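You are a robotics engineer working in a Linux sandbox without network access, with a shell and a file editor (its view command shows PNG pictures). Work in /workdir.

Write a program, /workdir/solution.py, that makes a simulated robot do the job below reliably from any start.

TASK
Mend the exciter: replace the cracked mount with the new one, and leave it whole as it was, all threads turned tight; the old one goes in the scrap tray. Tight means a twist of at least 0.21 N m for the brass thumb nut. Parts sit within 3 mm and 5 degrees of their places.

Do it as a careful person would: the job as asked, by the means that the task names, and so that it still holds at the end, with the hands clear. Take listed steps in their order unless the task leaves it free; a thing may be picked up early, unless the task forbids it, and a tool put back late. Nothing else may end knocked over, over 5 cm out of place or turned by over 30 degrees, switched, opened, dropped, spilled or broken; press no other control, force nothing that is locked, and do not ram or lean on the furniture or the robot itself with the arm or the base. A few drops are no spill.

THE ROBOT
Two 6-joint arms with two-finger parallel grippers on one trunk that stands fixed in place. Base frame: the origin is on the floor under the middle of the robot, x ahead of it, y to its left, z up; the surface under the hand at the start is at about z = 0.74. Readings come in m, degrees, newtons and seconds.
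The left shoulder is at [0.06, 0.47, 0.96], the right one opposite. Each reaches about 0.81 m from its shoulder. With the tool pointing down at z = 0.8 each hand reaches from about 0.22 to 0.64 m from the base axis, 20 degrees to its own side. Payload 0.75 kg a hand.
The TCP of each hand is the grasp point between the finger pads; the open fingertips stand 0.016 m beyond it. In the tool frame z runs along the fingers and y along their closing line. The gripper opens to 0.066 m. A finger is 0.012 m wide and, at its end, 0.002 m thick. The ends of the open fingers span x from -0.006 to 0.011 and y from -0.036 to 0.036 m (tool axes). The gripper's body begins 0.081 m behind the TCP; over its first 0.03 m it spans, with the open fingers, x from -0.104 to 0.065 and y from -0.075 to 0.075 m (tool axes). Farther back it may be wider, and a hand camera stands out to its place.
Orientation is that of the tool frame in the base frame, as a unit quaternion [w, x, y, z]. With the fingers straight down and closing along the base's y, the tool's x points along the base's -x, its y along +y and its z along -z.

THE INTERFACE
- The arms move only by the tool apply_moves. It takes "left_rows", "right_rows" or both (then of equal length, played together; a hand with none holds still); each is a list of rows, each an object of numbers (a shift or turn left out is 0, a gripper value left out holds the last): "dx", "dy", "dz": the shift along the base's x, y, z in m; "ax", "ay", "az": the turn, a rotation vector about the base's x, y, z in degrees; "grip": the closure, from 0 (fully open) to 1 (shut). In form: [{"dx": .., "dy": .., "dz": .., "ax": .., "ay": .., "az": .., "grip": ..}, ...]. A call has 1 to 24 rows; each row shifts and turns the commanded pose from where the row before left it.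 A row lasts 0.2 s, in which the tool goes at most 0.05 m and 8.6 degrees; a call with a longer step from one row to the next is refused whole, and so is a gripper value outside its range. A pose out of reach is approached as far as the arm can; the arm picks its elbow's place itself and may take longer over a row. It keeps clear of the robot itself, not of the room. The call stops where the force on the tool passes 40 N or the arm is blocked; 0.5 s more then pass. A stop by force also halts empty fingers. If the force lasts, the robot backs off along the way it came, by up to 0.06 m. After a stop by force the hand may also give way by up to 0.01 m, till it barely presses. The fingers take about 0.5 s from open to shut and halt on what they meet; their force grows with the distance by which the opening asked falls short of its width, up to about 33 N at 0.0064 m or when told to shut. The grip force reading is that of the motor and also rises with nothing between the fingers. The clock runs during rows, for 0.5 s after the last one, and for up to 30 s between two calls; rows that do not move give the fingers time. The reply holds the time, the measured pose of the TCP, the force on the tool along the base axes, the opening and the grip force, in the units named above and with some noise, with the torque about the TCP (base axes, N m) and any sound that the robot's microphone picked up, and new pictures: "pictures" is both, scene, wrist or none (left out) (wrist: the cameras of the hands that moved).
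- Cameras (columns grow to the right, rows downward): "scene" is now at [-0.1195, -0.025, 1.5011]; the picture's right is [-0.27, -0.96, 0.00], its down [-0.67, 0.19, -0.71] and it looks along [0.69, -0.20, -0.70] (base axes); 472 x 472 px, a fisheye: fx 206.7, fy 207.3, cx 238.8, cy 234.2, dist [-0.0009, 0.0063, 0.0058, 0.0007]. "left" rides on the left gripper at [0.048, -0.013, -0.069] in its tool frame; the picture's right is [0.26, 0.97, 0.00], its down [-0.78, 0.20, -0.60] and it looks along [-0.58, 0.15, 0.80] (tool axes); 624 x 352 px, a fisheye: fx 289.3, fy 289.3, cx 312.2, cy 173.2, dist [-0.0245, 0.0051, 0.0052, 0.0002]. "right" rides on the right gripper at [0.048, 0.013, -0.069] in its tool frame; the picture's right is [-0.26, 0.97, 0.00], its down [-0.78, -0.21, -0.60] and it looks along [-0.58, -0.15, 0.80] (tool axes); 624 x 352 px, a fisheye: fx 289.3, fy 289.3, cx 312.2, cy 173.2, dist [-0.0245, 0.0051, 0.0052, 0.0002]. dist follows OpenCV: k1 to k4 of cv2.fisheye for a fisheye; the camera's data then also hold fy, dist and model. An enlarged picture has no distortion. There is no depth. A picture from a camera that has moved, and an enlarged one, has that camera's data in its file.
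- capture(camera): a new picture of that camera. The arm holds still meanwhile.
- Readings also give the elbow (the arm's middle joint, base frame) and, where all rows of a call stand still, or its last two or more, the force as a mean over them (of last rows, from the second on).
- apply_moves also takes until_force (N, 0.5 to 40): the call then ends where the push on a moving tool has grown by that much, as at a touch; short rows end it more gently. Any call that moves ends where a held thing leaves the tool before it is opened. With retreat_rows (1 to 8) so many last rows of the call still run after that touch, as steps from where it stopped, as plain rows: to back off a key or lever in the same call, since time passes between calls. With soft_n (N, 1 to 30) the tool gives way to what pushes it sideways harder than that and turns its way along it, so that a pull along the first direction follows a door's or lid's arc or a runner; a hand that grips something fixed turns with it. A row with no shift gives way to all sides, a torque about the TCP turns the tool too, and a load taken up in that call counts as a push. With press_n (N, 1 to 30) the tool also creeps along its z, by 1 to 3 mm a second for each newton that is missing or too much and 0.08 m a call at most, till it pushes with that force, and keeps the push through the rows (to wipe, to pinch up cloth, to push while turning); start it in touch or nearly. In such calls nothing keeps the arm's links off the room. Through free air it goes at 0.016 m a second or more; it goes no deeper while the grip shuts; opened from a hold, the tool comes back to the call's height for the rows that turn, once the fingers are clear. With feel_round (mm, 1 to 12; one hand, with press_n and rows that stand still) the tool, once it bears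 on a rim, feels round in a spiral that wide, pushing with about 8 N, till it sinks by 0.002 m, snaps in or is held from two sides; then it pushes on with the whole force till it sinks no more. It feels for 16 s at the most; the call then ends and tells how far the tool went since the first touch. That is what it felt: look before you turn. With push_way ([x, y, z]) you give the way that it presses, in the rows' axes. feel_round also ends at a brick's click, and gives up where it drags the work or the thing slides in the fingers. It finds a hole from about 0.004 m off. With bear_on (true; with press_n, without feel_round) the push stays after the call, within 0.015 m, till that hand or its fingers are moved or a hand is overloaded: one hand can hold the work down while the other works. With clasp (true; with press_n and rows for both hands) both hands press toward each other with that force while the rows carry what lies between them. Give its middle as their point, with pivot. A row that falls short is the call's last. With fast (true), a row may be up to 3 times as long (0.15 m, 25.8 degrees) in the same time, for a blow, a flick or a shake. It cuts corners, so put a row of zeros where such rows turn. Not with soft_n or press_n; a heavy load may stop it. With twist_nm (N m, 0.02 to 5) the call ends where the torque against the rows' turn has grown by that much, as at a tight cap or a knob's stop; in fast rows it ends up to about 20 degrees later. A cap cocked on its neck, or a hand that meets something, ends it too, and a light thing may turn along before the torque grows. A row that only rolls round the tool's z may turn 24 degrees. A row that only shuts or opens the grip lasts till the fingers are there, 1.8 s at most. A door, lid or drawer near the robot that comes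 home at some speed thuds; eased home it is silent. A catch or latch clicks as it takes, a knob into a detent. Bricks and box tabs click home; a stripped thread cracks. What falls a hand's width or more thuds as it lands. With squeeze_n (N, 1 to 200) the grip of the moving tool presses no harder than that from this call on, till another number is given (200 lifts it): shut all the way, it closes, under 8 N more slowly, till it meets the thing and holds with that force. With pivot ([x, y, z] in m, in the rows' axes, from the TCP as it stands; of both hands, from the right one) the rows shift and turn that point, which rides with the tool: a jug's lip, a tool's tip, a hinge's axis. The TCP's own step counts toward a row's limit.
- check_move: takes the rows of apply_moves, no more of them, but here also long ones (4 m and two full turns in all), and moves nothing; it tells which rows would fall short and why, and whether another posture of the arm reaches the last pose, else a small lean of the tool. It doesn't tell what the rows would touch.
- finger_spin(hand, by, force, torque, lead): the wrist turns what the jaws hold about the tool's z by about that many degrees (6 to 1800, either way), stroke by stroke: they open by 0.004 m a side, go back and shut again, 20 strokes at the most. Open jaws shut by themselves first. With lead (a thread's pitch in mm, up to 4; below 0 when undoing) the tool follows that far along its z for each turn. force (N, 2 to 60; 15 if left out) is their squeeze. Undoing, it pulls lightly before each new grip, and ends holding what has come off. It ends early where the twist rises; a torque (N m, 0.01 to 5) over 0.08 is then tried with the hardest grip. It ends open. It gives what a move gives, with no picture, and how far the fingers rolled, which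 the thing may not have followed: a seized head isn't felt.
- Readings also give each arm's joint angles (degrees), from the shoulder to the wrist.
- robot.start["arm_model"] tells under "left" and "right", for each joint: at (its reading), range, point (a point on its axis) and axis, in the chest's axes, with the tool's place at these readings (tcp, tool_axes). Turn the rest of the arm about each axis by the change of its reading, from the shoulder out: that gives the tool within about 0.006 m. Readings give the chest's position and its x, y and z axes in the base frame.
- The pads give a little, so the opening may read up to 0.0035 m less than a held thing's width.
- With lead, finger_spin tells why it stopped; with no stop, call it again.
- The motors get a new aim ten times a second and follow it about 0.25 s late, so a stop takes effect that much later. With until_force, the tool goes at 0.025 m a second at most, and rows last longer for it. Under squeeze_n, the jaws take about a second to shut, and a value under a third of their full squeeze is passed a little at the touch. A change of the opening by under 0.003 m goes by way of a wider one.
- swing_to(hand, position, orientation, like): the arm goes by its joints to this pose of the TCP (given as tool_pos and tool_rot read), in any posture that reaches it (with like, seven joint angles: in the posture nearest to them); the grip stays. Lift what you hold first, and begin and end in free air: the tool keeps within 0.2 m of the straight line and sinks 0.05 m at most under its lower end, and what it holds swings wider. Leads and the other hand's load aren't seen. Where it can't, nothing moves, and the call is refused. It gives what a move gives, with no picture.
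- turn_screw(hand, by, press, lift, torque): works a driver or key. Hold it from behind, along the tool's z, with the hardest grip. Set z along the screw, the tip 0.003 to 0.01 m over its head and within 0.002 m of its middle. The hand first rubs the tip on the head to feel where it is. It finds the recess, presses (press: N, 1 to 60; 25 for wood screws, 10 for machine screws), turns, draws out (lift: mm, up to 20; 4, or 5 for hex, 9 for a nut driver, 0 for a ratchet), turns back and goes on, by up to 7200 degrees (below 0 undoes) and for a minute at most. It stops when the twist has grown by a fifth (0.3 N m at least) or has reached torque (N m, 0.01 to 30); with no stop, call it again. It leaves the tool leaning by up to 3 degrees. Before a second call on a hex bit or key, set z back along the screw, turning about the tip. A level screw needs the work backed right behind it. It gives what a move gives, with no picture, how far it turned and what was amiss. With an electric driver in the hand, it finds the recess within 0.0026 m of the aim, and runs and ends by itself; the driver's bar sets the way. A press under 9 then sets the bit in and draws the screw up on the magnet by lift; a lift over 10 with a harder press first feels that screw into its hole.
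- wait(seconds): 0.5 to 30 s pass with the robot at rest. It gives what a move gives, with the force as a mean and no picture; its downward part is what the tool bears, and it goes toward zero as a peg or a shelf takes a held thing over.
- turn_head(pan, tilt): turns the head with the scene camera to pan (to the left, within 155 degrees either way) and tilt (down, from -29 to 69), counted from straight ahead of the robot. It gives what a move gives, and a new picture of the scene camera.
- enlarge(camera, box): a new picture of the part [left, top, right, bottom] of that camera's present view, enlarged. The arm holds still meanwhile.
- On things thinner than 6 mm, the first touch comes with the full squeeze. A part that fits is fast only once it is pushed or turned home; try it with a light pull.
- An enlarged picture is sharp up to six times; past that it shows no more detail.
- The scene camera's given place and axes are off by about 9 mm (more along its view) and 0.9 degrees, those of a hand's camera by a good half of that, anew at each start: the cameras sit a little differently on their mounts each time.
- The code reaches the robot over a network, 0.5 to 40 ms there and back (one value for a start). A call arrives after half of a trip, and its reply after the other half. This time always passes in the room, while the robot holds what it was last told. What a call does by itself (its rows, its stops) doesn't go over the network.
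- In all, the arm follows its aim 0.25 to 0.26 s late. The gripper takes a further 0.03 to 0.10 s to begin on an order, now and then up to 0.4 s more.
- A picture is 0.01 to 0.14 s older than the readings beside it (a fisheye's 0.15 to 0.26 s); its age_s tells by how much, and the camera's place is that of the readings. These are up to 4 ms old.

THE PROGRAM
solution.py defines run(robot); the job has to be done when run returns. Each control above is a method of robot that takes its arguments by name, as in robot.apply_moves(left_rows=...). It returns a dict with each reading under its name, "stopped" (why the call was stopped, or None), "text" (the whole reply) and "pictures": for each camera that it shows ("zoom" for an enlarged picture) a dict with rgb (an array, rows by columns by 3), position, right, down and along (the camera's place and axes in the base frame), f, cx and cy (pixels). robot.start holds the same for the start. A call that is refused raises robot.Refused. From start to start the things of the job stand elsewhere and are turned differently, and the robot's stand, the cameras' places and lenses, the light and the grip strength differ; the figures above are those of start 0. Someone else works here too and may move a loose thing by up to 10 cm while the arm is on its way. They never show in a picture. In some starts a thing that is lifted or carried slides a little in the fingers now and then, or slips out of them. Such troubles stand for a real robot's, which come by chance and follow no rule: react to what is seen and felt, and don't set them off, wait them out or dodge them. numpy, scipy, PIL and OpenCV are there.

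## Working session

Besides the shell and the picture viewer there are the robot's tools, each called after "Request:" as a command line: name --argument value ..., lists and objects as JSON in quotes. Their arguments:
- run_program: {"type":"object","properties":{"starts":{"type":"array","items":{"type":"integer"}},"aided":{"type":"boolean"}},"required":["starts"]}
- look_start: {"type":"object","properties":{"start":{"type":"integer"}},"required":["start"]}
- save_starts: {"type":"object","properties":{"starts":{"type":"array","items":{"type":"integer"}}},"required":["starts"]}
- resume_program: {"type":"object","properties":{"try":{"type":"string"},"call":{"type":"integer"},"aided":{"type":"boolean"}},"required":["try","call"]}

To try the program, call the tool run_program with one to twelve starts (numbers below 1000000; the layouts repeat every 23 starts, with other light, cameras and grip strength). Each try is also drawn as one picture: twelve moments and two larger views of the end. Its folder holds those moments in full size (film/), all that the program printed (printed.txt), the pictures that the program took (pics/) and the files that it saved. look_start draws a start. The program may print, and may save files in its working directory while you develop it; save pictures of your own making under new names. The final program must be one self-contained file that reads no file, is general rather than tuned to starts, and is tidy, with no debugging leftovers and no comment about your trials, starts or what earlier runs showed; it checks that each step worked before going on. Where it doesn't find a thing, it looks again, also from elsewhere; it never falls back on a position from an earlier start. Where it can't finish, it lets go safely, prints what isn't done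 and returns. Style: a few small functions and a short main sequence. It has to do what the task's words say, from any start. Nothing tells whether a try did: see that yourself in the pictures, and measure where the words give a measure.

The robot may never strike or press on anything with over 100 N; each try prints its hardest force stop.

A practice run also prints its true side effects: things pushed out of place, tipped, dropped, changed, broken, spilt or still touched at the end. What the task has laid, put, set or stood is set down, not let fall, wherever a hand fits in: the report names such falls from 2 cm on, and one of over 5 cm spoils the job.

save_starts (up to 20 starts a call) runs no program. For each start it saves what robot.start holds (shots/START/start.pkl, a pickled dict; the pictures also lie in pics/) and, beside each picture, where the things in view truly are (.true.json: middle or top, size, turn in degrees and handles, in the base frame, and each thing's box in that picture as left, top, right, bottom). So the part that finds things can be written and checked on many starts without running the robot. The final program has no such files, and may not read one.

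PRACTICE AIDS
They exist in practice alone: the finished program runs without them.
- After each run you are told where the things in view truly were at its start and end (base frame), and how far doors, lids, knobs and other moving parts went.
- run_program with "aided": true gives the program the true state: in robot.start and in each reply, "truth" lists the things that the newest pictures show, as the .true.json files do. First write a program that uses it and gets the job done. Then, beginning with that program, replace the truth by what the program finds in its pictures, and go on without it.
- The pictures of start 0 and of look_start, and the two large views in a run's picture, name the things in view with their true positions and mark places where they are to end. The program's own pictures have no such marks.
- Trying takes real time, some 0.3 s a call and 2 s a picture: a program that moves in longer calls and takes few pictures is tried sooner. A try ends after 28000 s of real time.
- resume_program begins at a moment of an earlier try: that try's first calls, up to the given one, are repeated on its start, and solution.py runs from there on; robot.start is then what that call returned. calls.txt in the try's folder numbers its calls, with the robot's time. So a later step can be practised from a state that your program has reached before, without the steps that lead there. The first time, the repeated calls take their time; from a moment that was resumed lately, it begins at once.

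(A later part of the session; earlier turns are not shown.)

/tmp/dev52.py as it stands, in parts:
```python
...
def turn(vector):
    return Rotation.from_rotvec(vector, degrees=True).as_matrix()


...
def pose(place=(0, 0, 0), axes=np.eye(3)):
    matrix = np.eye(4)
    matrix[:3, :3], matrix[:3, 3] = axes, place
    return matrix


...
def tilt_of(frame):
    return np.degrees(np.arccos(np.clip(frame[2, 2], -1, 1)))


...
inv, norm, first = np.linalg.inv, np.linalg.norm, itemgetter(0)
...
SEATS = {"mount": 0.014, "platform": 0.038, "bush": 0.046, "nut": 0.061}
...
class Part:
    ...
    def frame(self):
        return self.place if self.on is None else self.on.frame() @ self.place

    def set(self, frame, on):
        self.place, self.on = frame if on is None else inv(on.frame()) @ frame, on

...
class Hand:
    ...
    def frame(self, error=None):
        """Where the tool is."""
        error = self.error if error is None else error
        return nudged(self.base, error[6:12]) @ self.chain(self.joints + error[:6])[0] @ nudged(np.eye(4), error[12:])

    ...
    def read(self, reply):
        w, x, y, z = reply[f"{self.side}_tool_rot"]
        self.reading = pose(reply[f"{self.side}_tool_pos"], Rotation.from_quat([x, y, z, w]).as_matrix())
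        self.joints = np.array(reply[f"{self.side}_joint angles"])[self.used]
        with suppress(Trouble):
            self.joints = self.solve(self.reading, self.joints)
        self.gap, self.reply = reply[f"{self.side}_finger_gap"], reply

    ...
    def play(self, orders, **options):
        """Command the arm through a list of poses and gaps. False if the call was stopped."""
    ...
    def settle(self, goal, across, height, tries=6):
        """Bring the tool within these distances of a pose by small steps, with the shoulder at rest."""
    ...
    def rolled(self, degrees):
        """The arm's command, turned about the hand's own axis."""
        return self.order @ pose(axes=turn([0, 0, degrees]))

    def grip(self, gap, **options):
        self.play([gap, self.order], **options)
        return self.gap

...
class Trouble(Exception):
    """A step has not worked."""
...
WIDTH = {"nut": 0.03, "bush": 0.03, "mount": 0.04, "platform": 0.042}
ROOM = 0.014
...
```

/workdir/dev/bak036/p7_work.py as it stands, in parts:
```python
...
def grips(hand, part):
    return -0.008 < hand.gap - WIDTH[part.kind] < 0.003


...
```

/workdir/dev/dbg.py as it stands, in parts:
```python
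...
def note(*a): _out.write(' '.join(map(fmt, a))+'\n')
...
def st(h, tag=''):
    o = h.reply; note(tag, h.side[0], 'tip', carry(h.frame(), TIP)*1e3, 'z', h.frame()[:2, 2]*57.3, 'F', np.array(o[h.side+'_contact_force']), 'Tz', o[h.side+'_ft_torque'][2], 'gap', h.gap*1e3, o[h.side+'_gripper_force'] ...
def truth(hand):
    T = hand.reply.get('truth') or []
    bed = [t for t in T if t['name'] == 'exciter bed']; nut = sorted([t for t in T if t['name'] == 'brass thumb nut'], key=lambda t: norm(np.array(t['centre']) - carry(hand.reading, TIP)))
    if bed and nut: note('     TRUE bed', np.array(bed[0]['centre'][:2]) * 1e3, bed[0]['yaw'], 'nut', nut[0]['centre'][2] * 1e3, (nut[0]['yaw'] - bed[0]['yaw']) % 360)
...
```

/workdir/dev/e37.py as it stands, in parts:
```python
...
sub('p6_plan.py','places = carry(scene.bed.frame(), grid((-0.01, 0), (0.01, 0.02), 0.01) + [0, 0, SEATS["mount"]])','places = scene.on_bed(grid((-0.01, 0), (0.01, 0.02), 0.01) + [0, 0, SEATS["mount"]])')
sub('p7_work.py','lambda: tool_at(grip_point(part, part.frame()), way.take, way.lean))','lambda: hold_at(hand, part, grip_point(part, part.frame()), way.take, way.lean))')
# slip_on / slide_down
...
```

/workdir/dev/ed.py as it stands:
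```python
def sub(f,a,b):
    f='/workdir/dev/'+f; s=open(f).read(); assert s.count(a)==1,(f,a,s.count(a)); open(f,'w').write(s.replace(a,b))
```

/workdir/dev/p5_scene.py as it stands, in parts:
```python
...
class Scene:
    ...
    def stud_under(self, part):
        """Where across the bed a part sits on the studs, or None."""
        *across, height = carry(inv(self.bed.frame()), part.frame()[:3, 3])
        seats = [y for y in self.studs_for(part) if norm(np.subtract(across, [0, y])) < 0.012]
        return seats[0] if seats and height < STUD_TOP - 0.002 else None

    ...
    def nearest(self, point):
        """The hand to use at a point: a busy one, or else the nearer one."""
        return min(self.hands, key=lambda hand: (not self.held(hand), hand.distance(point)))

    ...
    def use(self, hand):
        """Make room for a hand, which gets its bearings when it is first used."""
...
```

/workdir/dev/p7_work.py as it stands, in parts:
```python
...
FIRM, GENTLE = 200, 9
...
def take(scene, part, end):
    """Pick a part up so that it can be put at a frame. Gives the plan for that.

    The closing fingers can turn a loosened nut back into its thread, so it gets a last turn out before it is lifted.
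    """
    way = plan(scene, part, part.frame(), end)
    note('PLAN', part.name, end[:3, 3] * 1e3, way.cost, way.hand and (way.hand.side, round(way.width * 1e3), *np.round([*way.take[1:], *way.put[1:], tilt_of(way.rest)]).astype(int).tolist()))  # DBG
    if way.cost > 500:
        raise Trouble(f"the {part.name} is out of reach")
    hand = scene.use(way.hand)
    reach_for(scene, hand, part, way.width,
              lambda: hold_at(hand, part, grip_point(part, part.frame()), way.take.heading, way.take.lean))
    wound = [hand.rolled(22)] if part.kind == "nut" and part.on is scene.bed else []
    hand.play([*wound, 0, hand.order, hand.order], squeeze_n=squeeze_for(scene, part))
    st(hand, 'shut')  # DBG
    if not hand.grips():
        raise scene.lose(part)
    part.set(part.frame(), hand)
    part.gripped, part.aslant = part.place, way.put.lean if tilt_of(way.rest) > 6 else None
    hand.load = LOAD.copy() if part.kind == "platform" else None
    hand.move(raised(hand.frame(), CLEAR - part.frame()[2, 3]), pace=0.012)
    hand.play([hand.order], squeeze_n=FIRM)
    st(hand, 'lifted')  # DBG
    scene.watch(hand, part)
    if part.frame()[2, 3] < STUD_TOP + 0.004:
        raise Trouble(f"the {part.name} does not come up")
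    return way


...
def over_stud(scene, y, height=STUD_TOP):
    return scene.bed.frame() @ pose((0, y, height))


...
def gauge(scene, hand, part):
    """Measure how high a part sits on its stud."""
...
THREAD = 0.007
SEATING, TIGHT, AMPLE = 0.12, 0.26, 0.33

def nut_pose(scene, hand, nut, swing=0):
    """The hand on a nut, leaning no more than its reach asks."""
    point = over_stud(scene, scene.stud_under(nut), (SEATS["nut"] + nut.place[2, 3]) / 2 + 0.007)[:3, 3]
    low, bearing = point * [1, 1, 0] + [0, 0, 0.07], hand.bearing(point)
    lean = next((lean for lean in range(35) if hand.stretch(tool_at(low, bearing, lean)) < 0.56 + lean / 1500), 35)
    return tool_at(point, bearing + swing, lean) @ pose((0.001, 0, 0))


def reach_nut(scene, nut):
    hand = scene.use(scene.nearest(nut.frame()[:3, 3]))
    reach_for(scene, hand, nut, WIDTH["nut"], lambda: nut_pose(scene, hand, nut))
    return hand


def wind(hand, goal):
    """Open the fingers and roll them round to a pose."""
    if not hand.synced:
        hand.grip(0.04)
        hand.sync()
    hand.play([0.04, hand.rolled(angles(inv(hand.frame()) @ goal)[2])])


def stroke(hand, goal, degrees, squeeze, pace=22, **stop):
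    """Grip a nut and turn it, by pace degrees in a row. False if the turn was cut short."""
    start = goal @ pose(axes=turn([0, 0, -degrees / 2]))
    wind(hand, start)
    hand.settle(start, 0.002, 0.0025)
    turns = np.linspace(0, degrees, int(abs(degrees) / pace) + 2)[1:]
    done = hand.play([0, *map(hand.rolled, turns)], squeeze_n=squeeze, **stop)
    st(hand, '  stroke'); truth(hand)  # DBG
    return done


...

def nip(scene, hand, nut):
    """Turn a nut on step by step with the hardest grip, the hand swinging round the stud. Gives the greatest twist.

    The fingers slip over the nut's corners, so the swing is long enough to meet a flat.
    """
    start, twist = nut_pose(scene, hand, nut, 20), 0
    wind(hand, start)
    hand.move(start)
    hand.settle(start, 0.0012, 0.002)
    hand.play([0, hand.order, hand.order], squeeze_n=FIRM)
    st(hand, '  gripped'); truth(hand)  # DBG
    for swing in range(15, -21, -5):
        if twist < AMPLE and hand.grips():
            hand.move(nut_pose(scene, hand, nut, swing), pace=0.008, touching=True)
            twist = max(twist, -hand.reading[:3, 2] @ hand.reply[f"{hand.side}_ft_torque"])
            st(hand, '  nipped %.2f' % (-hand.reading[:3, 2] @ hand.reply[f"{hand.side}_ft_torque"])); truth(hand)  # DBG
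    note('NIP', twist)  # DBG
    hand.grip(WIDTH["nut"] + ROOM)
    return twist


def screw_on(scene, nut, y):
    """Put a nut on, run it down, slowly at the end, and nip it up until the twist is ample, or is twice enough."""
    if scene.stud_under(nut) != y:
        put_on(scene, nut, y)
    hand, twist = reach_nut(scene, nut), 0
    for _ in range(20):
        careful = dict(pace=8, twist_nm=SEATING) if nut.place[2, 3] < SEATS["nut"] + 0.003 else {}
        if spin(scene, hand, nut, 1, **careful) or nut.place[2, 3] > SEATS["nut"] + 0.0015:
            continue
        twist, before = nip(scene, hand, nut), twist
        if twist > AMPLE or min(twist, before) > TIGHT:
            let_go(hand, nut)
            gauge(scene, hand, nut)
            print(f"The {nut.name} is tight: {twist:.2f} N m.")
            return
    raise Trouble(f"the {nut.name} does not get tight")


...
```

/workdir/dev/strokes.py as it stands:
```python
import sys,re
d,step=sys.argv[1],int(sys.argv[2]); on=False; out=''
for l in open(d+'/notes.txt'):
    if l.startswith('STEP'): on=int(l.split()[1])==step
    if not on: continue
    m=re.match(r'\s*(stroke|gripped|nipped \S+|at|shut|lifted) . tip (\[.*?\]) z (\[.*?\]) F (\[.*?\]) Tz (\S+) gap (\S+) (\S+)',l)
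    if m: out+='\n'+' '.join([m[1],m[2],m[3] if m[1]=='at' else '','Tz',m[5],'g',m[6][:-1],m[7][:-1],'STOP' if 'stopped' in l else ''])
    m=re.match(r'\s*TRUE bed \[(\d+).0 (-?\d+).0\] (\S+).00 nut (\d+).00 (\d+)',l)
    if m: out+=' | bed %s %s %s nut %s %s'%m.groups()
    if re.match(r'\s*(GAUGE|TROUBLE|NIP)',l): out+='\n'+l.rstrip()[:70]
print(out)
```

```bash
cd /workdir/runs; n=$(grep -n "GAUGE right nut 6.74" 052_start255/notes.txt | tail -1 | cut -d: -f1); sed -n "$((n-3)),$((n+32))p" 052_start255/notes.txt | cut -c1-230; python ../dev/strokes.py 052_start255 4 | cut -c1-120 | tail -32; grep -n "def st" -A8 ../dev/*.py | head -30
```

```text
look right [0.0 -0.1 -0.4 0.1 -0.1 0.0] 0.81
  locate bed [-0.0 -0.0 0.1 -0.0 -0.0 -0.0] -> [16.5 8.1 0.5] 0.75
  locate right nut [0.1 -0.3 -0.3 0.0 -0.0 -0.0] -> [22.5 -69.7 68.5] 0.85
  GAUGE right nut 6.74
  shot 132
   mv r S short [0.1 0.0 -0.6 -0.1 0.7 -0.1] ways [0.0 -1.0] dq [-0.0 -1.3] q3 58 sag [-1.7 -0.5 0.1] fr [1.3 0.4 0.2] miss [-0.3 1.2 3.0 -0.6 0.5 0.3] 
look right [-0.3 0.3 0.6 -0.0 0.0 -0.2] 0.82
  locate bed [-0.0 -0.0 -0.1 -0.0 -0.0 0.1] -> [16.5 8.1 0.4] 0.75
  shot 133
   mv r - short [-0.0 -0.1 0.5 0.1 -0.2 0.3] ways [1.0 -1.0] dq [3.9 -2.4] q3 57 sag [-1.7 -0.3 0.0] fr [1.3 0.3 0.3] miss [-1.0 -0.9 -1.7 -0.0 0.2 -0.4] 
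look right [0.1 -0.0 0.5 0.0 0.0 -0.1] 0.83
  locate bed [-0.1 -0.0 0.1 -0.0 -0.0 0.1] -> [16.4 8.1 0.5] 0.80
  shot 134
   settle 0 [-0.9 -0.9 -18.4 0.0 0.1 -0.5]
   mv r S short [0.0 -0.1 0.4 0.2 -0.2 -0.2] ways [0.0 1.0] dq [0.1 3.4] q3 60 sag [-1.7 -0.2 -0.0] fr [1.3 0.4 0.3] miss [-0.9 -0.0 -0.7 -0.8 1.0 0.2] 
   settle 0 [-0.9 -0.0 -0.7 -0.8 1.0 0.2]
at r tip [23.1 -69.8 72.7] z [10.0 8.5] F [9.3 6.9 0.3] Tz 0.06 gap 43.90 0.00 q6 -0.9 t 1415.4 
   settle 1 [1.1 0.3 2.0 -0.3 0.6 0.0]
  stroke r tip [13.0 -71.0 68.7] z [8.1 8.9] F [-7.5 -2.0 0.0] Tz 0.13 gap 28.30 11.00 q6 46.7 t 1420.2 
     TRUE bed [511.0 -5.0] -86.00 nut 828.00 15.00
   settle 0 [0.4 0.7 1.5 -0.8 0.0 2.2]
  stroke r tip [12.9 -70.9 68.4] z [8.2 8.9] F [-0.9 2.2 0.9] Tz 0.15 gap 28.20 10.70 q6 48.6 t 1424.7 
     TRUE bed [511.0 -5.0] -86.00 nut 827.00 283.00
   settle 0 [0.8 1.7 2.1 -0.7 0.0 2.1]
  stroke r tip [12.7 -70.8 68.5] z [8.1 8.9] F [0.7 4.0 -0.2] Tz 0.07 gap 28.10 11.00 q6 48.9 t 1429.7 
     TRUE bed [511.0 -5.0] -86.00 nut 827.00 193.00
   settle 0 [0.5 0.8 2.0 -0.8 0.2 1.4]
  stroke r tip [12.6 -70.9 68.9] z [8.1 8.8] F [-0.2 3.4 -0.4] Tz 0.11 gap 28.30 11.10 q6 48.4 t 1434.6 
     TRUE bed [511.0 -5.0] -86.00 nut 827.00 103.00
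   settle 0 [0.2 0.2 0.6 -0.7 0.3 1.1]
  stroke r tip [13.7 -71.2 69.5] z [8.1 8.9] F [-3.5 1.0 -0.8] Tz 0.11 gap 28.00 11.50 q6 47.8 t 1439.3 
     TRUE bed [511.0 -5.0] -86.00 nut 826.00 13.00
  locate bed [0.4 -0.2 0.0 -0.0 -0.0 -0.2] -> [16.8 8.0 0.5] 0.76
look right [0.2 0.2 -0.3 -0.2 0.1 0.0] 0.78
  locate bed [-0.0 -0.0 -0.0 -0.0 0.0 0.0] -> [16.7 8.0 0.5] 0.77
  locate right nut [-0.1 -0.3 -1.2 0.1 -0.1 0.0] -> [22.6 -69.8 67.4] 0.83
stroke [0.1 -78.0 72.3]  Tz -0.05 g 27.5 9.3  | bed 494 -10 -91 nut 829 69
stroke [0.3 -78.3 71.0]  Tz -0.02 g 27.5 9.1  | bed 494 -10 -90 nut 829 159
  GAUGE right nut 7.28
stroke [0.2 -79.1 70.4]  Tz 0.00 g 27.1 8.9  | bed 494 -10 -90 nut 829 247
stroke [0.5 -78.8 70.7]  Tz 0.02 g 27.1 8.7  | bed 494 -10 -90 nut 829 339
stroke [0.4 -75.9 72.0]  Tz 0.01 g 27.5 8.5  | bed 494 -10 -90 nut 829 69
stroke [0.5 -78.7 71.2]  Tz -0.03 g 27.7 9.4  | bed 494 -10 -90 nut 829 159
stroke [0.5 -79.3 69.5]  Tz -0.06 g 27.6 9.2  | bed 494 -10 -90 nut 828 249
  GAUGE right nut 7.39
at [1.3 -77.2 73.1] [11.2 10.1] Tz 0.06 g 44.6 0.0 
shut [1.3 -76.6 72.3]  Tz -0.02 g 29.5 7.8 
TROUBLE take_off the right hand was stopped in row 9 (right hand): the
at [1.8 -77.2 69.8] [6.3 5.5] Tz -0.03 g 44.3 0.1 
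stroke [1.9 -83.6 66.1]  Tz -0.27 g 26.5 33.1  | bed 497 -9 -89 nut 828 277
stroke [10.8 -90.9 69.3]  Tz -0.12 g 18.0 2.1  | bed 501 -6 -87 nut 828 277
stroke [6.7 -87.0 70.5]  Tz 0.04 g 0.9 0.0 STOP | bed 506 -3 -85 nut 828 267
  GAUGE right nut 7.30
stroke [20.4 -70.5 69.7]  Tz 0.02 g 27.4 9.8  | bed 506 -3 -85 nut 829 331
stroke [20.5 -71.1 70.1]  Tz 0.04 g 27.5 9.0  | bed 506 -3 -85 nut 829 62
stroke [20.3 -70.0 71.4]  Tz -0.01 g 27.6 9.5  | bed 506 -3 -85 nut 829 152
stroke [20.5 -71.1 70.2]  Tz 0.03 g 27.5 9.2  | bed 506 -3 -85 nut 829 242
stroke [20.1 -70.6 70.8]  Tz -0.06 g 27.6 9.0  | bed 506 -3 -85 nut 829 332
  GAUGE right nut 7.99
stroke [20.4 -69.3 70.0]  Tz -0.05 g 27.4 9.3  | bed 506 -3 -85 nut 829 61
stroke [20.5 -68.8 70.0]  Tz 0.03 g 27.7 8.9  | bed 506 -3 -85 nut 829 152
stroke [20.5 -68.8 70.0]  Tz -0.02 g 27.6 9.3  | bed 506 -2 -85 nut 829 242
stroke [20.4 -69.4 71.1]  Tz -0.08 g 27.4 9.1  | bed 506 -2 -85 nut 829 332
stroke [20.4 -68.7 71.6]  Tz -0.02 g 27.4 9.8  | bed 506 -2 -85 nut 829 61
  GAUGE right nut 8.11
at [21.6 -67.9 76.1] [12.0 10.6] Tz -0.02 g 44.3 0.0 
shut [20.8 -68.0 73.2]  Tz -0.03 g 29.7 6.8 
lifted [19.9 -69.7 111.7]  Tz -0.01 g 28.7 31.5 
../dev/dbg.py:24:def st(h, tag=''):
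../dev/dbg.py-25-    o = h.reply; note(tag, h.side[0], 'tip', carry(h.frame(), TIP)*1e3, 'z', h.frame()[:2, 2]*57.3, 'F', np.array(o[h.side+'_contact_force']), 'Tz', o[h.side+'_ft_torque'][2], 'gap', h.gap*1e3, o[h.side+'_gripper_force'], 'q6 %.1f t %.1f' % (h.joints[5], o['clock']), extra(o) or '')
../dev/dbg.py-26-def truth(hand):
../dev/dbg.py-27-    T = hand.reply.get('truth') or []
../dev/dbg.py-28-    bed = [t for t in T if t['name'] == 'exciter bed']; nut = sorted([t for t in T if t['name'] == 'brass thumb nut'], key=lambda t: norm(np.array(t['centre']) - carry(hand.reading, TIP)))
../dev/dbg.py-29-    if bed and nut: note('     TRUE bed', np.array(bed[0]['centre'][:2]) * 1e3, bed[0]['yaw'], 'nut', nut[0]['centre'][2] * 1e3, (nut[0]['yaw'] - bed[0]['yaw']) % 360)
../dev/dbg.py-30-def where(scene, hand, part, y):
../dev/dbg.py-31-    local = inv(scene.bed.frame()) @ part.frame(); o = hand.reply
../dev/dbg.py-32-    line = ('  WHERE', (local[:3, 3] - [0, y, STUD_TOP])*1e3, local[:2, 2]*57.3, heading_of(local[:2, 0]), 'F', np.array(o[hand.side+'_contact_force']), 'gap', hand.gap*1e3, o['clock'])
--
../dev/droptest.py:20:def steps(scene):
../dev/droptest.py-21-    k = START % 2; y, nut, bush = list(STUDS.values())[k], scene.nuts[k], scene.bushes[k]
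../dev/droptest.py-22-    job = _steps(scene)[:3] + [('nut off', take_off, nut, y)]
../dev/droptest.py-23-    def pair(p, y=y): return [('drop', drop, p, y), ('mend', mend, p, y)]
../dev/droptest.py-24-    job += pair(nut) * 4 + [('bush off', take_off, bush, y)] + pair(bush) * 2 + pair(scene.spare, .078) + pair(nut)
../dev/droptest.py-25-    return job
--
../dev/e13.py:3:    def state():
../dev/e13.py-4-        lag = h.solve(h.order, h.joints) - h.joints; F = np.array(h.reply['right_contact_force'])
../dev/e13.py-5-        return '%.2f/%.2f/%.0f' % (lag[1], lag[2], F[:2] @ [np.cos(.35), np.sin(.35)])
../dev/e13.py-6-    def sync(goal):
../dev/e13.py-7-        x, y, z, w = Rotation.from_matrix(goal[:3, :3]).as_quat()
../dev/e13.py-8-        h.read(r.swing_to(hand='right', position=goal[:3, 3].tolist(), orientation=[w, x, y, z])); h.order = goal
../dev/e13.py-9-    def rep(tag, f, n=10):
../dev/e13.py-10-        out = []
../dev/e13.py-11-        for i in range(n): f(i); out.append(state())
--
../dev/e3.py:11:        def stat(tag, f, n=12):
../dev/e3.py-12-            P = []
../dev/e3.py-13-            for i in range(n):
```

```bash
cd /workdir/runs; cat > ../dev/walk.py <<'E'
import sys,re,numpy as np
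allv=[]
for d in sys.argv[1:]:
    try: L=open(d+'/notes.txt').read().split('\n')
    except: continue
    step=0; nut=None; res={}
    for l in L:
        if l.startswith('STEP'): step=int(l.split()[1])
        m=re.match(r'at . tip \[(\S+) (\S+) ',l)
        if m: nut=np.array([float(m[1]),float(m[2])])
        m=re.match(r'\s*locate \w+ nut .*-> \[(\S+) (\S+) ',l)
        if m: nut=np.array([float(m[1]),float(m[2])])
        m=re.match(r'\s*stroke . tip \[(\S+) (\S+) .* gap (\S+)',l)
        if m:
            v=np.array([float(m[1]),float(m[2])])-nut; res.setdefault(step,[]).append([*v,float(m[3])]); allv.append([np.hypot(*v),float(m[3])])
    print(d,' '.join('%d:(%.0f,%.0f)max%.0f/g%.0f'%(s,*np.median(v,0)[:2],np.hypot(*np.array(v).T[:2]).max(),np.min(np.array(v)[:,2])) for s,v in res.items()))
a=np.array(allv); print(len(a),[(t,int((a[:,0]>t).sum())) for t in (4,5,6,7,8,10,12)],[(t,int((a[:,1]<t).sum())) for t in (22,24,25,26,27)])
E
python ../dev/walk.py 052_* 044_* 045_* 043_* 042_* 2>&1 | cut -c1-150
```

```text
052_start253 4:(-1,-0)max3/g27 6:(1,-0)max3/g28 14:(-0,1)max3/g28 16:(-2,0)max3/g27
052_start255 4:(-0,-1)max16/g1 6:(-0,0)max4/g27 14:(0,1)max3/g28 16:(-9,-2)max16/g0
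052_start257 4:(-0,-1)max3/g27 6:(-0,1)max3/g27 14:(-0,0)max2/g28 16:(-2,0)max3/g28
052_start259 4:(-0,-1)max3/g27 6:(-0,0)max4/g26 14:(-1,2)max4/g27 16:(-1,-0)max2/g28
052_start261 4:(0,-1)max4/g27 6:(-0,1)max4/g27 14:(0,2)max4/g27 16:(1,-1)max4/g28
052_start263 4:(-1,-0)max5/g27 6:(-1,-0)max4/g27 14:(-1,0)max2/g27 16:(-0,0)max2/g28
052_start265 4:(-1,-1)max5/g27 6:(0,-1)max2/g27 14:(-0,1)max2/g27 16:(-0,2)max3/g28
052_start267 4:(-1,-1)max9/g27 6:(-0,-0)max4/g27 14:(0,-1)max4/g28 16:(-1,-0)max3/g27
052_start269 4:(-0,-1)max4/g27 6:(-1,0)max3/g27 14:(-1,2)max3/g27 16:(-0,0)max2/g28
052_start271 4:(-0,-1)max16/g15 6:(0,0)max3/g27 14:(-0,1)max4/g28 16:(-1,1)max3/g28
052_start272 4:(-0,-0)max4/g27 6:(-1,0)max14/g12 14:(-1,2)max4/g28 16:(-3,-1)max6/g28
052_start91 4:(-2,-0)max3/g28 6:(-2,-1)max4/g27 14:(-0,-0)max2/g27 16:(0,0)max3/g28
045_start0 4:(0,-1)max5/g28
045_start1 4:(-0,-1)max2/g27
045_start10 4:(-2,0)max2/g27
045_start11 4:(-0,-1)max3/g27
045_start13 4:(0,0)max3/g27
045_start14 4:(-1,0)max4/g27
045_start16 4:(0,0)max4/g27
045_start2 4:(-0,0)max2/g27
045_start3 4:(-0,-0)max2/g27
045_start5 4:(-0,-1)max4/g27
045_start6 4:(-2,1)max3/g27
045_start7 4:(-1,-0)max4/g27
043_start0 4:(0,-0)max4/g28
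043_start1 4:(0,-2)max4/g27
043_start10 4:(-1,0)max3/g27
043_start11 4:(-0,-2)max4/g27
043_start13 4:(0,-2)max4/g27
043_start14 4:(-0,-0)max4/g27
043_start16 4:(-0,1)max3/g27
043_start2 4:(-0,0)max4/g27
043_start3 4:(0,-1)max3/g27
043_start5 4:(-0,-0)max4/g27
043_start6 4:(0,1)max3/g27
043_start7 4:(-0,-0)max2/g27
042_start122 4:(-1,-0)max4/g27 6:(0,-1)max8/g28 14:(0,-2)max5/g28 16:(-0,0)max2/g27
042_start127 4:(-0,-1)max3/g27 6:(-1,-1)max4/g27
042_start174 4:(-0,-1)max3/g27
042_start180 4:(-0,-1)max2/g27 6:(-1,0)max3/g27 14:(0,-0)max3/g28 16:(-4,-2)max5/g28
042_start207 4:(-1,-1)max3/g27 6:(-1,-0)max4/g27 14:(0,1)max4/g28 16:(-1,0)max3/g27
042_start208 4:(-0,-1)max3/g27 6:(-1,0)max3/g27 14:(-0,0)max3/g28
042_start209 4:(-0,0)max3/g27 6:(-1,0)max3/g27 14:(-0,2)max3/g28 16:(-2,0)max3/g27
042_start216 4:(-1,-2)max3/g27 6:(1,-1)max6/g28 14:(-1,1)max3/g28 16:(-2,1)max3/g27
042_start217 4:(-0,-0)max4/g27 6:(-0,-1)max2/g27 14:(-1,2)max4/g27 16:(-0,1)max4/g28
042_start222 4:(-1,-1)max3/g27 6:(-0,0)max3/g27 14:(-1,0)max2/g28 16:(-0,0)max3/g28
042_start223 4:(0,-0)max3/g27 6:(-1,0)max3/g27 14:(-0,1)max3/g27 16:(1,1)max4/g28
042_start224 4:(-0,0)max3/g27 6:(0,0)max3/g27 14:(1,-1)max2/g28 16:(-1,-1)max2/g28
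3692 [(4, 87), (5, 49), (6, 43), (7, 34), (8, 28), (10, 11), (12, 4)] [(22, 11), (24, 12), (25, 12), (26, 16), (27, 38)]
```

```bash
cd /workdir/runs; grep -n "gripped" ../dev/p3_parts.py; for r in 047 048 049 050 051; do ls -d ${r}_*; cat ${r}_*/printed.txt | cut -c1-160 | head -8; done; cat ../dev/build.sh ../dev/final.sh; cat ../dev/faults.py | head -60; grep -h "stroke . tip" 052_*/notes.txt 042_*/notes.txt | sed -E 's/.*gap ([0-9.]+).*/\1/' | sort -n | tail -3
```

```text
43:    It notes whether it shows faintly, its place in the hand when gripped, and the hand's lean if it is put aslant.
48:        self.faint, self.gripped, self.aslant = False, None, None
048_start217
048_start22
048_start222
048_start231
048_start237
048_start30
048_start45
048_start68
FAULT lifted:bush
Could not take off the right bush: injected.
FAULT slip_on:platform
Could not put on the platform: injected.
The left nut is tight: 0.34 N m.
The right nut is tight: 0.36 N m.
all done
The left nut is tight: 0.49 N m.
049_start22
start [0. 0. 0.] [13.4, -9.6, 2.1] 0.0285 [37.9, 51.4, 0.0, 52.2, 2.1, 60.7, 0.9]  None
up [-0.1  0.   0.1] [9.8, -7.2, -3.2] 0.0285 [37.9, 51.3, 0.0, 52.2, 2.1, 60.7, 0.9] [([0.544, 0.083, 0.828], 80.0)] None
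up [-0.9  0.9  0. ] [4.8, -3.3, -6.7] 0.0275 [37.9, 51.3, 0.0, 52.2, 2.1, 61.0, 0.9] [([0.544, 0.083, 0.828], 76.0)] None
up [-2.6  1.9  2.1] [-4.0, 4.6, -8.2] 0.0275 [37.9, 51.3, 0.0, 51.7, 2.0, 62.3, 1.0] [([0.544, 0.083, 0.828], 74.0)] None
up [-3.4  2.3  4.5] [-3.2, 2.9, -9.0] 0.0275 [37.9, 51.3, 0.0, 51.2, 2.0, 63.2, 1.0] [([0.544, 0.083, 0.828], 74.0)] None
up [-3.8  2.6  7.6] [-4.8, 3.7, -10.9] 0.0275 [37.9, 51.2, 0.0, 50.6, 2.0, 64.2, 1.0] [([0.544, 0.083, 0.828], 74.0)] None
up [-3.9  2.8 10.2] [-5.2, 3.7, -10.6] 0.0275 [37.9, 51.2, 0.0, 50.1, 2.0, 64.9, 1.0] [([0.544, 0.083, 0.828], 74.0)] None
up [-2.2  1.4 20.1] [8.2, -6.2, 1.6] 0.0169 [37.9, 50.7, 0.0, 49.3, 2.0, 65.6, 1.0] [([0.544, 0.083, 0.828], 74.0)] stopped in row 2 (left hand): the held thing
050_start237
start [0. 0. 0.] [8.6, -10.0, 3.0] 0.0288 [46.6, 46.7, 0.0, 61.7, 0.4, 45.3, 4.1] [([0.494, 0.004, 0.838], -130.0)] None
down [ 0.5  0.  -0.4] [7.8, -9.3, 1.8] 0.0288 [46.6, 46.7, 0.0, 61.9, 0.4, 44.9, 4.0] [([0.495, 0.004, 0.838], -130.0)] None
down [ 1.  -0.2 -1.5] [7.8, -9.4, 1.8] 0.0288 [46.5, 46.7, 0.0, 62.1, 0.4, 44.5, 4.0]  None
down [ 1.  -0.2 -1.7] [5.8, -7.1, 2.9] 0.0288 [46.5, 46.7, 0.0, 62.2, 0.4, 44.4, 4.0]  None
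down [ 1.  -0.2 -1.9] [1.7, -1.5, 2.1] 0.0288 [46.5, 46.7, 0.0, 62.2, 0.4, 44.3, 4.0]  None
down [ 1.2 -0.3 -2.5] [3.0, -5.6, 2.5] 0.0288 [46.5, 46.7, 0.0, 62.4, 0.4, 44.0, 4.0]  None
down [ 1.2 -0.3 -3.3] [0.2, 0.2, 3.6] 0.0288 [46.5, 46.7, 0.0, 62.4, 0.4, 43.9, 4.0] [([0.495, 0.004, 0.835], -130.0)] None
051_start22
roll [-0.5  0.7 -0.1] [-8.9, 6.1, 0.5] 0.0286 [([0.544, 0.083, 0.828], 81.0)] 
up [-1.2  1.2  1.9] [-6.5, 4.9, 0.1] 0.0282 [([0.544, 0.084, 0.83], 83.0)] 
up [-1.5  1.7  3.4] [-4.5, 4.1, -4.9] 0.0279 [([0.544, 0.084, 0.831], 85.0)] 
up [-1.2  1.1  8.5] [1.5, 0.1, -3.8] 0.0279 [([0.545, 0.083, 0.837], 85.0)] 
up [-1.6  1.3  9.4] [-2.9, 2.4, -6.5] 0.0279 [([0.544, 0.084, 0.837], 85.0)] 
up [-1.6  1.1 14.5] [-4.1, 3.0, -5.1] 0.0279 [([0.544, 0.084, 0.842], 85.0)] 
up [-1.3  1.  18.4] [-3.2, 2.9, -5.1] 0.0279 [([0.544, 0.083, 0.846], 85.0)] 
up [-1.8  1.4 20.6] [-1.2, 1.4, -5.6] 0.0279 [([0.544, 0.084, 0.849], 85.0)] 
#!/bin/bash
# build.sh [checkpoint file|-] [last step] [extra files]: development build
cd /workdir/dev; r=${1:--}; s=${2:-99}; shift; shift
{ cat p[0-9]_*.py dbg.py; echo "RESUME, STOP = '${r/#-/}', $s"; for f in "$@"; do cat $f; done; } > ../solution.py
python -m py_compile ../solution.py
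#!/bin/bash
cd /workdir/dev; cat p[0-9]_*.py | grep -v '# DBG$' > ../solution.py; python -m py_compile ../solution.py
START = int(os.getcwd().split('start')[-1])
FAULTS = {
 186: ['shut:mount', 'tray', 'nip'],            # layout 2
 130: ['lifted:left mount', 'believe:platform'],  # 15
 119: ['shut:platform', 'slide:platform', 'spin'],  # 4
 116: ['lifted:platform', 'slide:bush', 'right'],   # 1
 115: ['right', 'slip_on:nut'],  # 0
 127: ['right', 'tray', 'slip_on:platform'],  # 12
 120: ['bed'],  # 5
 122: ['bed12'],  # 7
 207: ['slip_on:platform', 'slide:bush', 'slip_on:nut'],
 208: ['lifted:platform', 'lifted:left mount', 'slip_on:mount'],
 217: ['slip_on:platform', 'lifted:bush'],
 222: ['believe:platform'],
 224: ['yaw'],
}.get(START, [])
def fire(key, part=None):
    for f in FAULTS:
        a, _, b = f.partition(':')
        if a == key and (not b or part.name.endswith(b)):
            FAULTS.remove(f); note('FAULT', f); print('FAULT', f); return True
def wrap(name, before=None, after=None):
    real = globals()[name]
    def f(*a, **k):
        if before: before(*a)
        out = real(*a, **k)
        if after: after(*a)
        return out
    f.__name__ = name; globals()[name] = f
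def boom(key, part=None):
    if fire(key, part): raise Trouble('injected')
_move = Hand.move
def move(self, goal, pace=0.025, touching=False):
    part = SCENE[0].held(self) if SCENE else None
    if part and pace == 0.012: boom('shut', part)
    _move(self, goal, pace, touching)
    if part and pace == 0.012: boom('lifted', part)
Hand.move = move; SCENE = []
def experiment(scene): SCENE.append(scene)
def _put(scene, part, place, heading):
    if place.on is scene.tray and fire('tray'): scene.tray.place = pose((0.05, -0.04, 0)) @ scene.tray.place
wrap('put', _put)
def _put_on(scene, part, y):
    if fire('believe', part): part.place = nudged(part.place, np.array([-0.03, 0.06 * np.sign(part.place[1, 3]), 0, 0, 0, 20]))
    if part is scene.platform and fire('bed12'): scene.bed.place = nudged(scene.bed.place, np.array([0.02, 0.02, 0, 0, 0, 5]))
    if part is scene.platform and fire('yaw'): scene.bed.place = nudged(scene.bed.place, np.array([-0.003, 0, 0, 0, 0, 2.2]))
wrap('put_on', _put_on)
def _take_off(scene, part, y):
    if part.name == 'left bush' and fire('bed'): scene.bed.place = nudged(scene.bed.place, np.array([0.04, 0.05, 0, 0, 0, 10]))
wrap('take_off', _take_off)
wrap('nip', None, lambda *a: boom('nip'))
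wrap('spin', None, lambda *a: boom('spin'))
wrap('slip_on', None, lambda scene, part, *a: boom('slip_on', part))
wrap('slide_down', None, lambda scene, part, y, heading, height: height != UNDER_THREAD and boom('slide', part))
def _scrap(scene):
    if fire('right'): scene.cracked = scene.mounts[1]
wrap('scrap', _scrap)
30.70
30.80
30.80ls: cannot access '047_*': No such file or directory
cat: '047_*/printed.txt': No such file or directory
```

```bash
cd /workdir/dev; mkdir -p bak052; cp p[0-9]_*.py bak052/; cat > e_fix.py <<'E'
from ed import sub
f = 'p7_work.py'
sub(f, '''    The closing fingers can turn a loosened nut back into its thread, so it gets a last turn out before it is lifted.
''', '''    The closing fingers can turn a nut back into its thread, so one that has stayed behind gets a turn out first.
''')
sub(f, '''    wound = [hand.rolled(22)] if part.kind == "nut" and part.on is scene.bed else []
''', '''    wound = [hand.rolled(22)] if part.kind == "nut" and part.on is scene.bed and part.gripped is not None else []
''')
sub(f, '''def nut_pose(scene, hand, nut, swing=0):
    """The hand on a nut, leaning no more than its reach asks."""
    point = over_stud(scene, scene.stud_under(nut), (SEATS["nut"] + nut.place[2, 3]) / 2 + 0.007)[:3, 3]
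''', '''def slack(nut):
    """How far above its seat a nut was last seen."""
    return nut.place[2, 3] - SEATS["nut"]


def nut_pose(scene, hand, nut, swing=0):
    """The hand on a nut, leaning no more than its reach asks."""
    point = over_stud(scene, scene.stud_under(nut), SEATS["nut"] + slack(nut) / 2 + 0.007)[:3, 3]
''')
sub(f, '''def reach_nut(scene, nut):
    hand = scene.use(scene.nearest(nut.frame()[:3, 3]))
''', '''def reach_nut(scene, nut, hand=None):
    hand = scene.use(hand or scene.nearest(nut.frame()[:3, 3]))
''')
s = open(f).read()
a, b = s.index('def stroke(hand, goal'), s.index('def nip(scene')
s = s[:a] + '''def open_round(scene, hand, nut):
    """Open the fingers round a nut and gauge it. If they have slipped off it, they come down round it anew."""
    slipped = not hand.grips()
    wind(hand, nut_pose(scene, hand, nut))
    gauge(scene, hand, nut)
    if slipped:
        note('TROUBLE slipped')  # DBG
        reach_nut(scene, nut, hand)


def stroke(hand, goal, degrees, squeeze, pace=22, **stop):
    """Grip a nut and turn it, by pace degrees in a row. False if the turn was cut short or the grip was lost."""
    start = goal @ pose(axes=turn([0, 0, -degrees / 2]))
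    wind(hand, start)
    hand.settle(start, 0.002, 0.0025)
    turns = np.linspace(0, degrees, int(abs(degrees) / pace) + 2)[1:]
    done = hand.play([0, *map(hand.rolled, turns)], squeeze_n=squeeze, **stop)
    st(hand, '  stroke'); truth(hand)  # DBG
    return done and hand.grips()


def spin(scene, hand, nut, way, **options):
    """Run a nut a turn and a half along its thread with a light grip, down or up. False if that was cut short."""
    goal = nut_pose(scene, hand, nut)
    span = 100 if tilt_of(goal) > 164 else 72
    done = all(stroke(hand, goal, way * span, 11, **options) for _ in range(round(500 / span)))
    open_round(scene, hand, nut)
    return done


def unscrew(scene, nut):
    """Break a seated nut loose with the hardest grip, then run it up until it rises no more."""
    hand = reach_nut(scene, nut)
    for _ in range(14):
        last = slack(nut)
        if last < 0.001 and not stroke(hand, nut_pose(scene, hand, nut), -50, FIRM, pace=8):
            open_round(scene, hand, nut)
        if spin(scene, hand, nut, -1) and last > max(THREAD - 0.001, slack(nut) - 0.0005):
            return
    raise Trouble(f"the {nut.name} does not come undone")


''' + s[b:]
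open(f, 'w').write(s)
sub(f, '''    note('NIP', twist)  # DBG
    hand.grip(WIDTH["nut"] + ROOM)
''', '''    note('NIP', twist)  # DBG
    if not hand.grips():
        open_round(scene, hand, nut)
    hand.grip(WIDTH["nut"] + ROOM)
''')
sub(f, '''        careful = dict(pace=8, twist_nm=SEATING) if nut.place[2, 3] < SEATS["nut"] + 0.003 else {}
        if spin(scene, hand, nut, 1, **careful) or nut.place[2, 3] > SEATS["nut"] + 0.0015:
            continue
''', '''        last = slack(nut)
        careful = dict(pace=8, twist_nm=SEATING) if last < 0.003 else {}
        if spin(scene, hand, nut, 1, **careful) and slack(nut) < last - 0.0005 or slack(nut) > 0.0015:
            continue
''')
E
python e_fix.py; diff bak052/p7_work.py p7_work.py | head -120; cat dbg.py
```

```text
31c31
<     The closing fingers can turn a loosened nut back into its thread, so it gets a last turn out before it is lifted.
---
>     The closing fingers can turn a nut back into its thread, so one that has stayed behind gets a turn out first.
40c40
<     wound = [hand.rolled(22)] if part.kind == "nut" and part.on is scene.bed else []
---
>     wound = [hand.rolled(22)] if part.kind == "nut" and part.on is scene.bed and part.gripped is not None else []
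240a241,245
> def slack(nut):
>     """How far above its seat a nut was last seen."""
>     return nut.place[2, 3] - SEATS["nut"]
> 
> 
243c248
<     point = over_stud(scene, scene.stud_under(nut), (SEATS["nut"] + nut.place[2, 3]) / 2 + 0.007)[:3, 3]
---
>     point = over_stud(scene, scene.stud_under(nut), SEATS["nut"] + slack(nut) / 2 + 0.007)[:3, 3]
249,250c254,255
< def reach_nut(scene, nut):
<     hand = scene.use(scene.nearest(nut.frame()[:3, 3]))
---
> def reach_nut(scene, nut, hand=None):
>     hand = scene.use(hand or scene.nearest(nut.frame()[:3, 3]))
262a268,277
> def open_round(scene, hand, nut):
>     """Open the fingers round a nut and gauge it. If they have slipped off it, they come down round it anew."""
>     slipped = not hand.grips()
>     wind(hand, nut_pose(scene, hand, nut))
>     gauge(scene, hand, nut)
>     if slipped:
>         note('TROUBLE slipped')  # DBG
>         reach_nut(scene, nut, hand)
> 
> 
264c279
<     """Grip a nut and turn it, by pace degrees in a row. False if the turn was cut short."""
---
>     """Grip a nut and turn it, by pace degrees in a row. False if the turn was cut short or the grip was lost."""
271c286
<     return done
---
>     return done and hand.grips()
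275,276c290,291
<     """Run a nut a turn and a half along its thread with a light grip, down or up. False if it has got nowhere."""
<     last, goal = nut.place[2, 3], nut_pose(scene, hand, nut)
---
>     """Run a nut a turn and a half along its thread with a light grip, down or up. False if that was cut short."""
>     goal = nut_pose(scene, hand, nut)
278,280c293,295
<     free = all(stroke(hand, goal, way * span, 11, **options) for _ in range(round(500 / span)))
<     wind(hand, goal)
<     return (last - gauge(scene, hand, nut)) * way > 0.0005 and free
---
>     done = all(stroke(hand, goal, way * span, 11, **options) for _ in range(round(500 / span)))
>     open_round(scene, hand, nut)
>     return done
283a299
>     """Break a seated nut loose with the hardest grip, then run it up until it rises no more."""
285d300
<     stroke(hand, nut_pose(scene, hand, nut), -50, FIRM, pace=8)
287,288c302,305
<         near_end = nut.place[2, 3] > SEATS["nut"] + THREAD - 0.001
<         if not spin(scene, hand, nut, -1) and near_end:
---
>         last = slack(nut)
>         if last < 0.001 and not stroke(hand, nut_pose(scene, hand, nut), -50, FIRM, pace=8):
>             open_round(scene, hand, nut)
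>         if spin(scene, hand, nut, -1) and last > max(THREAD - 0.001, slack(nut) - 0.0005):
309a327,328
>     if not hand.grips():
>         open_round(scene, hand, nut)
320,321c339,341
<         careful = dict(pace=8, twist_nm=SEATING) if nut.place[2, 3] < SEATS["nut"] + 0.003 else {}
<         if spin(scene, hand, nut, 1, **careful) or nut.place[2, 3] > SEATS["nut"] + 0.0015:
---
>         last = slack(nut)
>         careful = dict(pace=8, twist_nm=SEATING) if last < 0.003 else {}
>         if spin(scene, hand, nut, 1, **careful) and slack(nut) < last - 0.0005 or slack(nut) > 0.0015:


import pickle, os, time
np.set_printoptions(precision=4, suppress=True, linewidth=170)
MM = np.array([1e3, 1e3, 1e3, 1, 1, 1])
def fmt(a):
    if isinstance(a, np.ndarray): return '['+' '.join('%.1f' % x for x in a.ravel())+']'
    return '%.2f' % a if isinstance(a, float) else str(a)
_out = open('notes.txt', 'w', buffering=1)
def note(*a): _out.write(' '.join(map(fmt, a))+'\n')
class Log:
    def __init__(s, robot): s.r = robot; s.log = []; s.start = robot.start; s.Refused = robot.Refused
    def __getattr__(s, name):
        if name.startswith('__'): raise AttributeError(name)
        def f(**kw):
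            out = getattr(s.r, name)(**kw)
            rec = {k: v for k, v in out.items() if k != 'pictures'}
            rec['pictures'] = {c: {a: b for a, b in p.items() if a != 'rgb'} for c, p in (out.get('pictures') or {}).items()}
            s.log.append((name, kw, rec))
            return out
        return f
    def save(s): pickle.dump(s.log, open('log.pkl', 'wb'))
def extra(o): return [l[:110] for l in o['text'].split('\n') if not l.startswith(('left', 'right', 'chest', 'head', 'clock', 'stops so far'))]
def st(h, tag=''):
    o = h.reply; note(tag, h.side[0], 'tip', carry(h.frame(), TIP)*1e3, 'z', h.frame()[:2, 2]*57.3, 'F', np.array(o[h.side+'_contact_force']), 'Tz', o[h.side+'_ft_torque'][2], 'gap', h.gap*1e3, o[h.side+'_gripper_force'], 'q6 %.1f t %.1f' % (h.joints[5], o['clock']), extra(o) or '')
def truth(hand):
    T = hand.reply.get('truth') or []
    bed = [t for t in T if t['name'] == 'exciter bed']; nut = sorted([t for t in T if t['name'] == 'brass thumb nut'], key=lambda t: norm(np.array(t['centre']) - carry(hand.reading, TIP)))
    if bed and nut: note('     TRUE bed', np.array(bed[0]['centre'][:2]) * 1e3, bed[0]['yaw'], 'nut', nut[0]['centre'][2] * 1e3, (nut[0]['yaw'] - bed[0]['yaw']) % 360)
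def where(scene, hand, part, y):
    local = inv(scene.bed.frame()) @ part.frame(); o = hand.reply
    line = ('  WHERE', (local[:3, 3] - [0, y, STUD_TOP])*1e3, local[:2, 2]*57.3, heading_of(local[:2, 0]), 'F', np.array(o[hand.side+'_contact_force']), 'gap', hand.gap*1e3, o['clock'])
    if o['clock'] != where.last: note(*line)
    where.last = o['clock']
where.last = 0
def shot(scene, v, tag):
    shot.n += 1; im = v.rgb[..., ::-1].copy(); note('  shot', shot.n)
    P, _ = v.contour([p.thing() for p in scene.parts], v.screens, spacing=5.0)
    for u in v.project(carry(inv(v.pose), P)): cv2.circle(im, tuple(int(x) for x in u*16), 10, (0, 0, 255), -1, cv2.LINE_AA, 4)
    cv2.imwrite(f's{shot.n:03}_{tag}.jpg', im, [cv2.IMWRITE_JPEG_QUALITY, 92])
shot.n = 0
def named(scene): return {p.name: p for p in scene.parts + [scene.tray, scene.spare]} | {h.side: h for h in scene.hands}
def dump(scene, k, result):
    N = named(scene); key = lambda o: next((n for n in N if N[n] is o), None)
    pickle.dump(dict(hands=[{a: b for a, b in h.__dict__.items() if a != 'robot'} | {'reply': {a: b for a, b in h.reply.items() if a != 'pictures'}} for h in scene.hands], parts={n: (p.place, key(p.on)) for n, p in N.items() if isinstance(p, Part)},
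                     known=[p.name for p in scene.parts], head=scene.head, wide=scene.wide.__dict__ | {'lab': 0, 'slopes': 0, 'field': 0}, k=k, result=key(result)), open(f'ck{k:02}.ck', 'wb'))
    note('CHECKPOINT', k, 'calls', len(scene.robot.log), 't', scene.robot.log[-1][2].get('clock'))
def undump(scene, D):
    N = named(scene)
    for h, d in zip(scene.hands, D['hands']): h.__dict__.update(d); h.read(scene.robot.start) if 'left_tool_pos' in scene.robot.start else 0
    for n, (place, on) in D['parts'].items(): N[n].place, N[n].on = place, N.get(on)
    scene.parts = [N[n] for n in D['known']]; scene.head = D['head']; scene.wide = View.__new__(View); scene.wide.__dict__.update(D['wide'])
    return N.get(D['result'])
final_run = run
def run(robot):
    import traceback
    if os.getcwd().endswith('start118'):
        real = put
        def bad(scene, part, *a):
            if part.kind == 'bush': raise Trouble('test')
            return real(scene, part, *a)
        globals()['put'] = bad
        return final_run(robot)
    r = Log(robot); D = None; words = 'start'
    if RESUME: D = pickle.load(open(RESUME, 'rb')); r.start = dict(pickle.load(open('/workdir/shots/0/start.pkl', 'rb')), **robot.start)
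    scene = Scene(r); k = 0
    try:
        if D: undump(scene, D); scene.cracked = scene.mounts[0]
        if 'experiment' in globals(): words = 'experiment'; experiment(scene)
        for k, (words, *step) in enumerate(steps(scene), 1):
            if D and k <= globals().get('DONE', D['k']): continue
            if k > STOP: break
            note('STEP', k, words); attempt(scene, words, *step); dump(scene, k, None)
        print('all done')
    except Exception as e:
        print('FAILED', words, traceback.format_exc()[-250:]); note(traceback.format_exc())
    finally:
        r.save()
```

```bash
cd /workdir/dev; cat > faults2.py <<'E'
START = int(os.getcwd().split('start')[-1])
SLIPS = {30: {1, 12, 75}, 45: {24, 33, 88}, 222: {29, 60, 70}, 217: {5, 110}}.get(START, set())
NIPS = {30: {1}, 217: {1, 3}, 222: {2}}.get(START, set())
_stroke, _nip, _nut_pose, COUNT = stroke, nip, nut_pose, [0, 0, False]
def stroke(hand, goal, degrees, *a, **k):
    COUNT[0] += 1
    if COUNT[0] in SLIPS:
        note('TROUBLE injected slip'); print('FAULT slip', COUNT[0])
        goal = pose((goal @ pose(axes=turn([0, 0, -degrees / 2])))[:3, 0] * 0.017 * (-1) ** COUNT[0] * [1, 1, 0]) @ goal
    return _stroke(hand, goal, degrees, *a, **k)
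def nut_pose(scene, hand, nut, swing=0):
    out = _nut_pose(scene, hand, nut, swing)
    if COUNT[2] and swing == 20:
        COUNT[2] = False; note('TROUBLE injected nip'); print('FAULT nip')
        out = pose(out[:3, 0] * 0.021 * [1, 1, 0]) @ out
    return out
def nip(*a):
    COUNT[1] += 1; COUNT[2] = COUNT[1] in NIPS
    return _nip(*a)
E
./build.sh - 99 faults2.py
```

```text
(no output)
```

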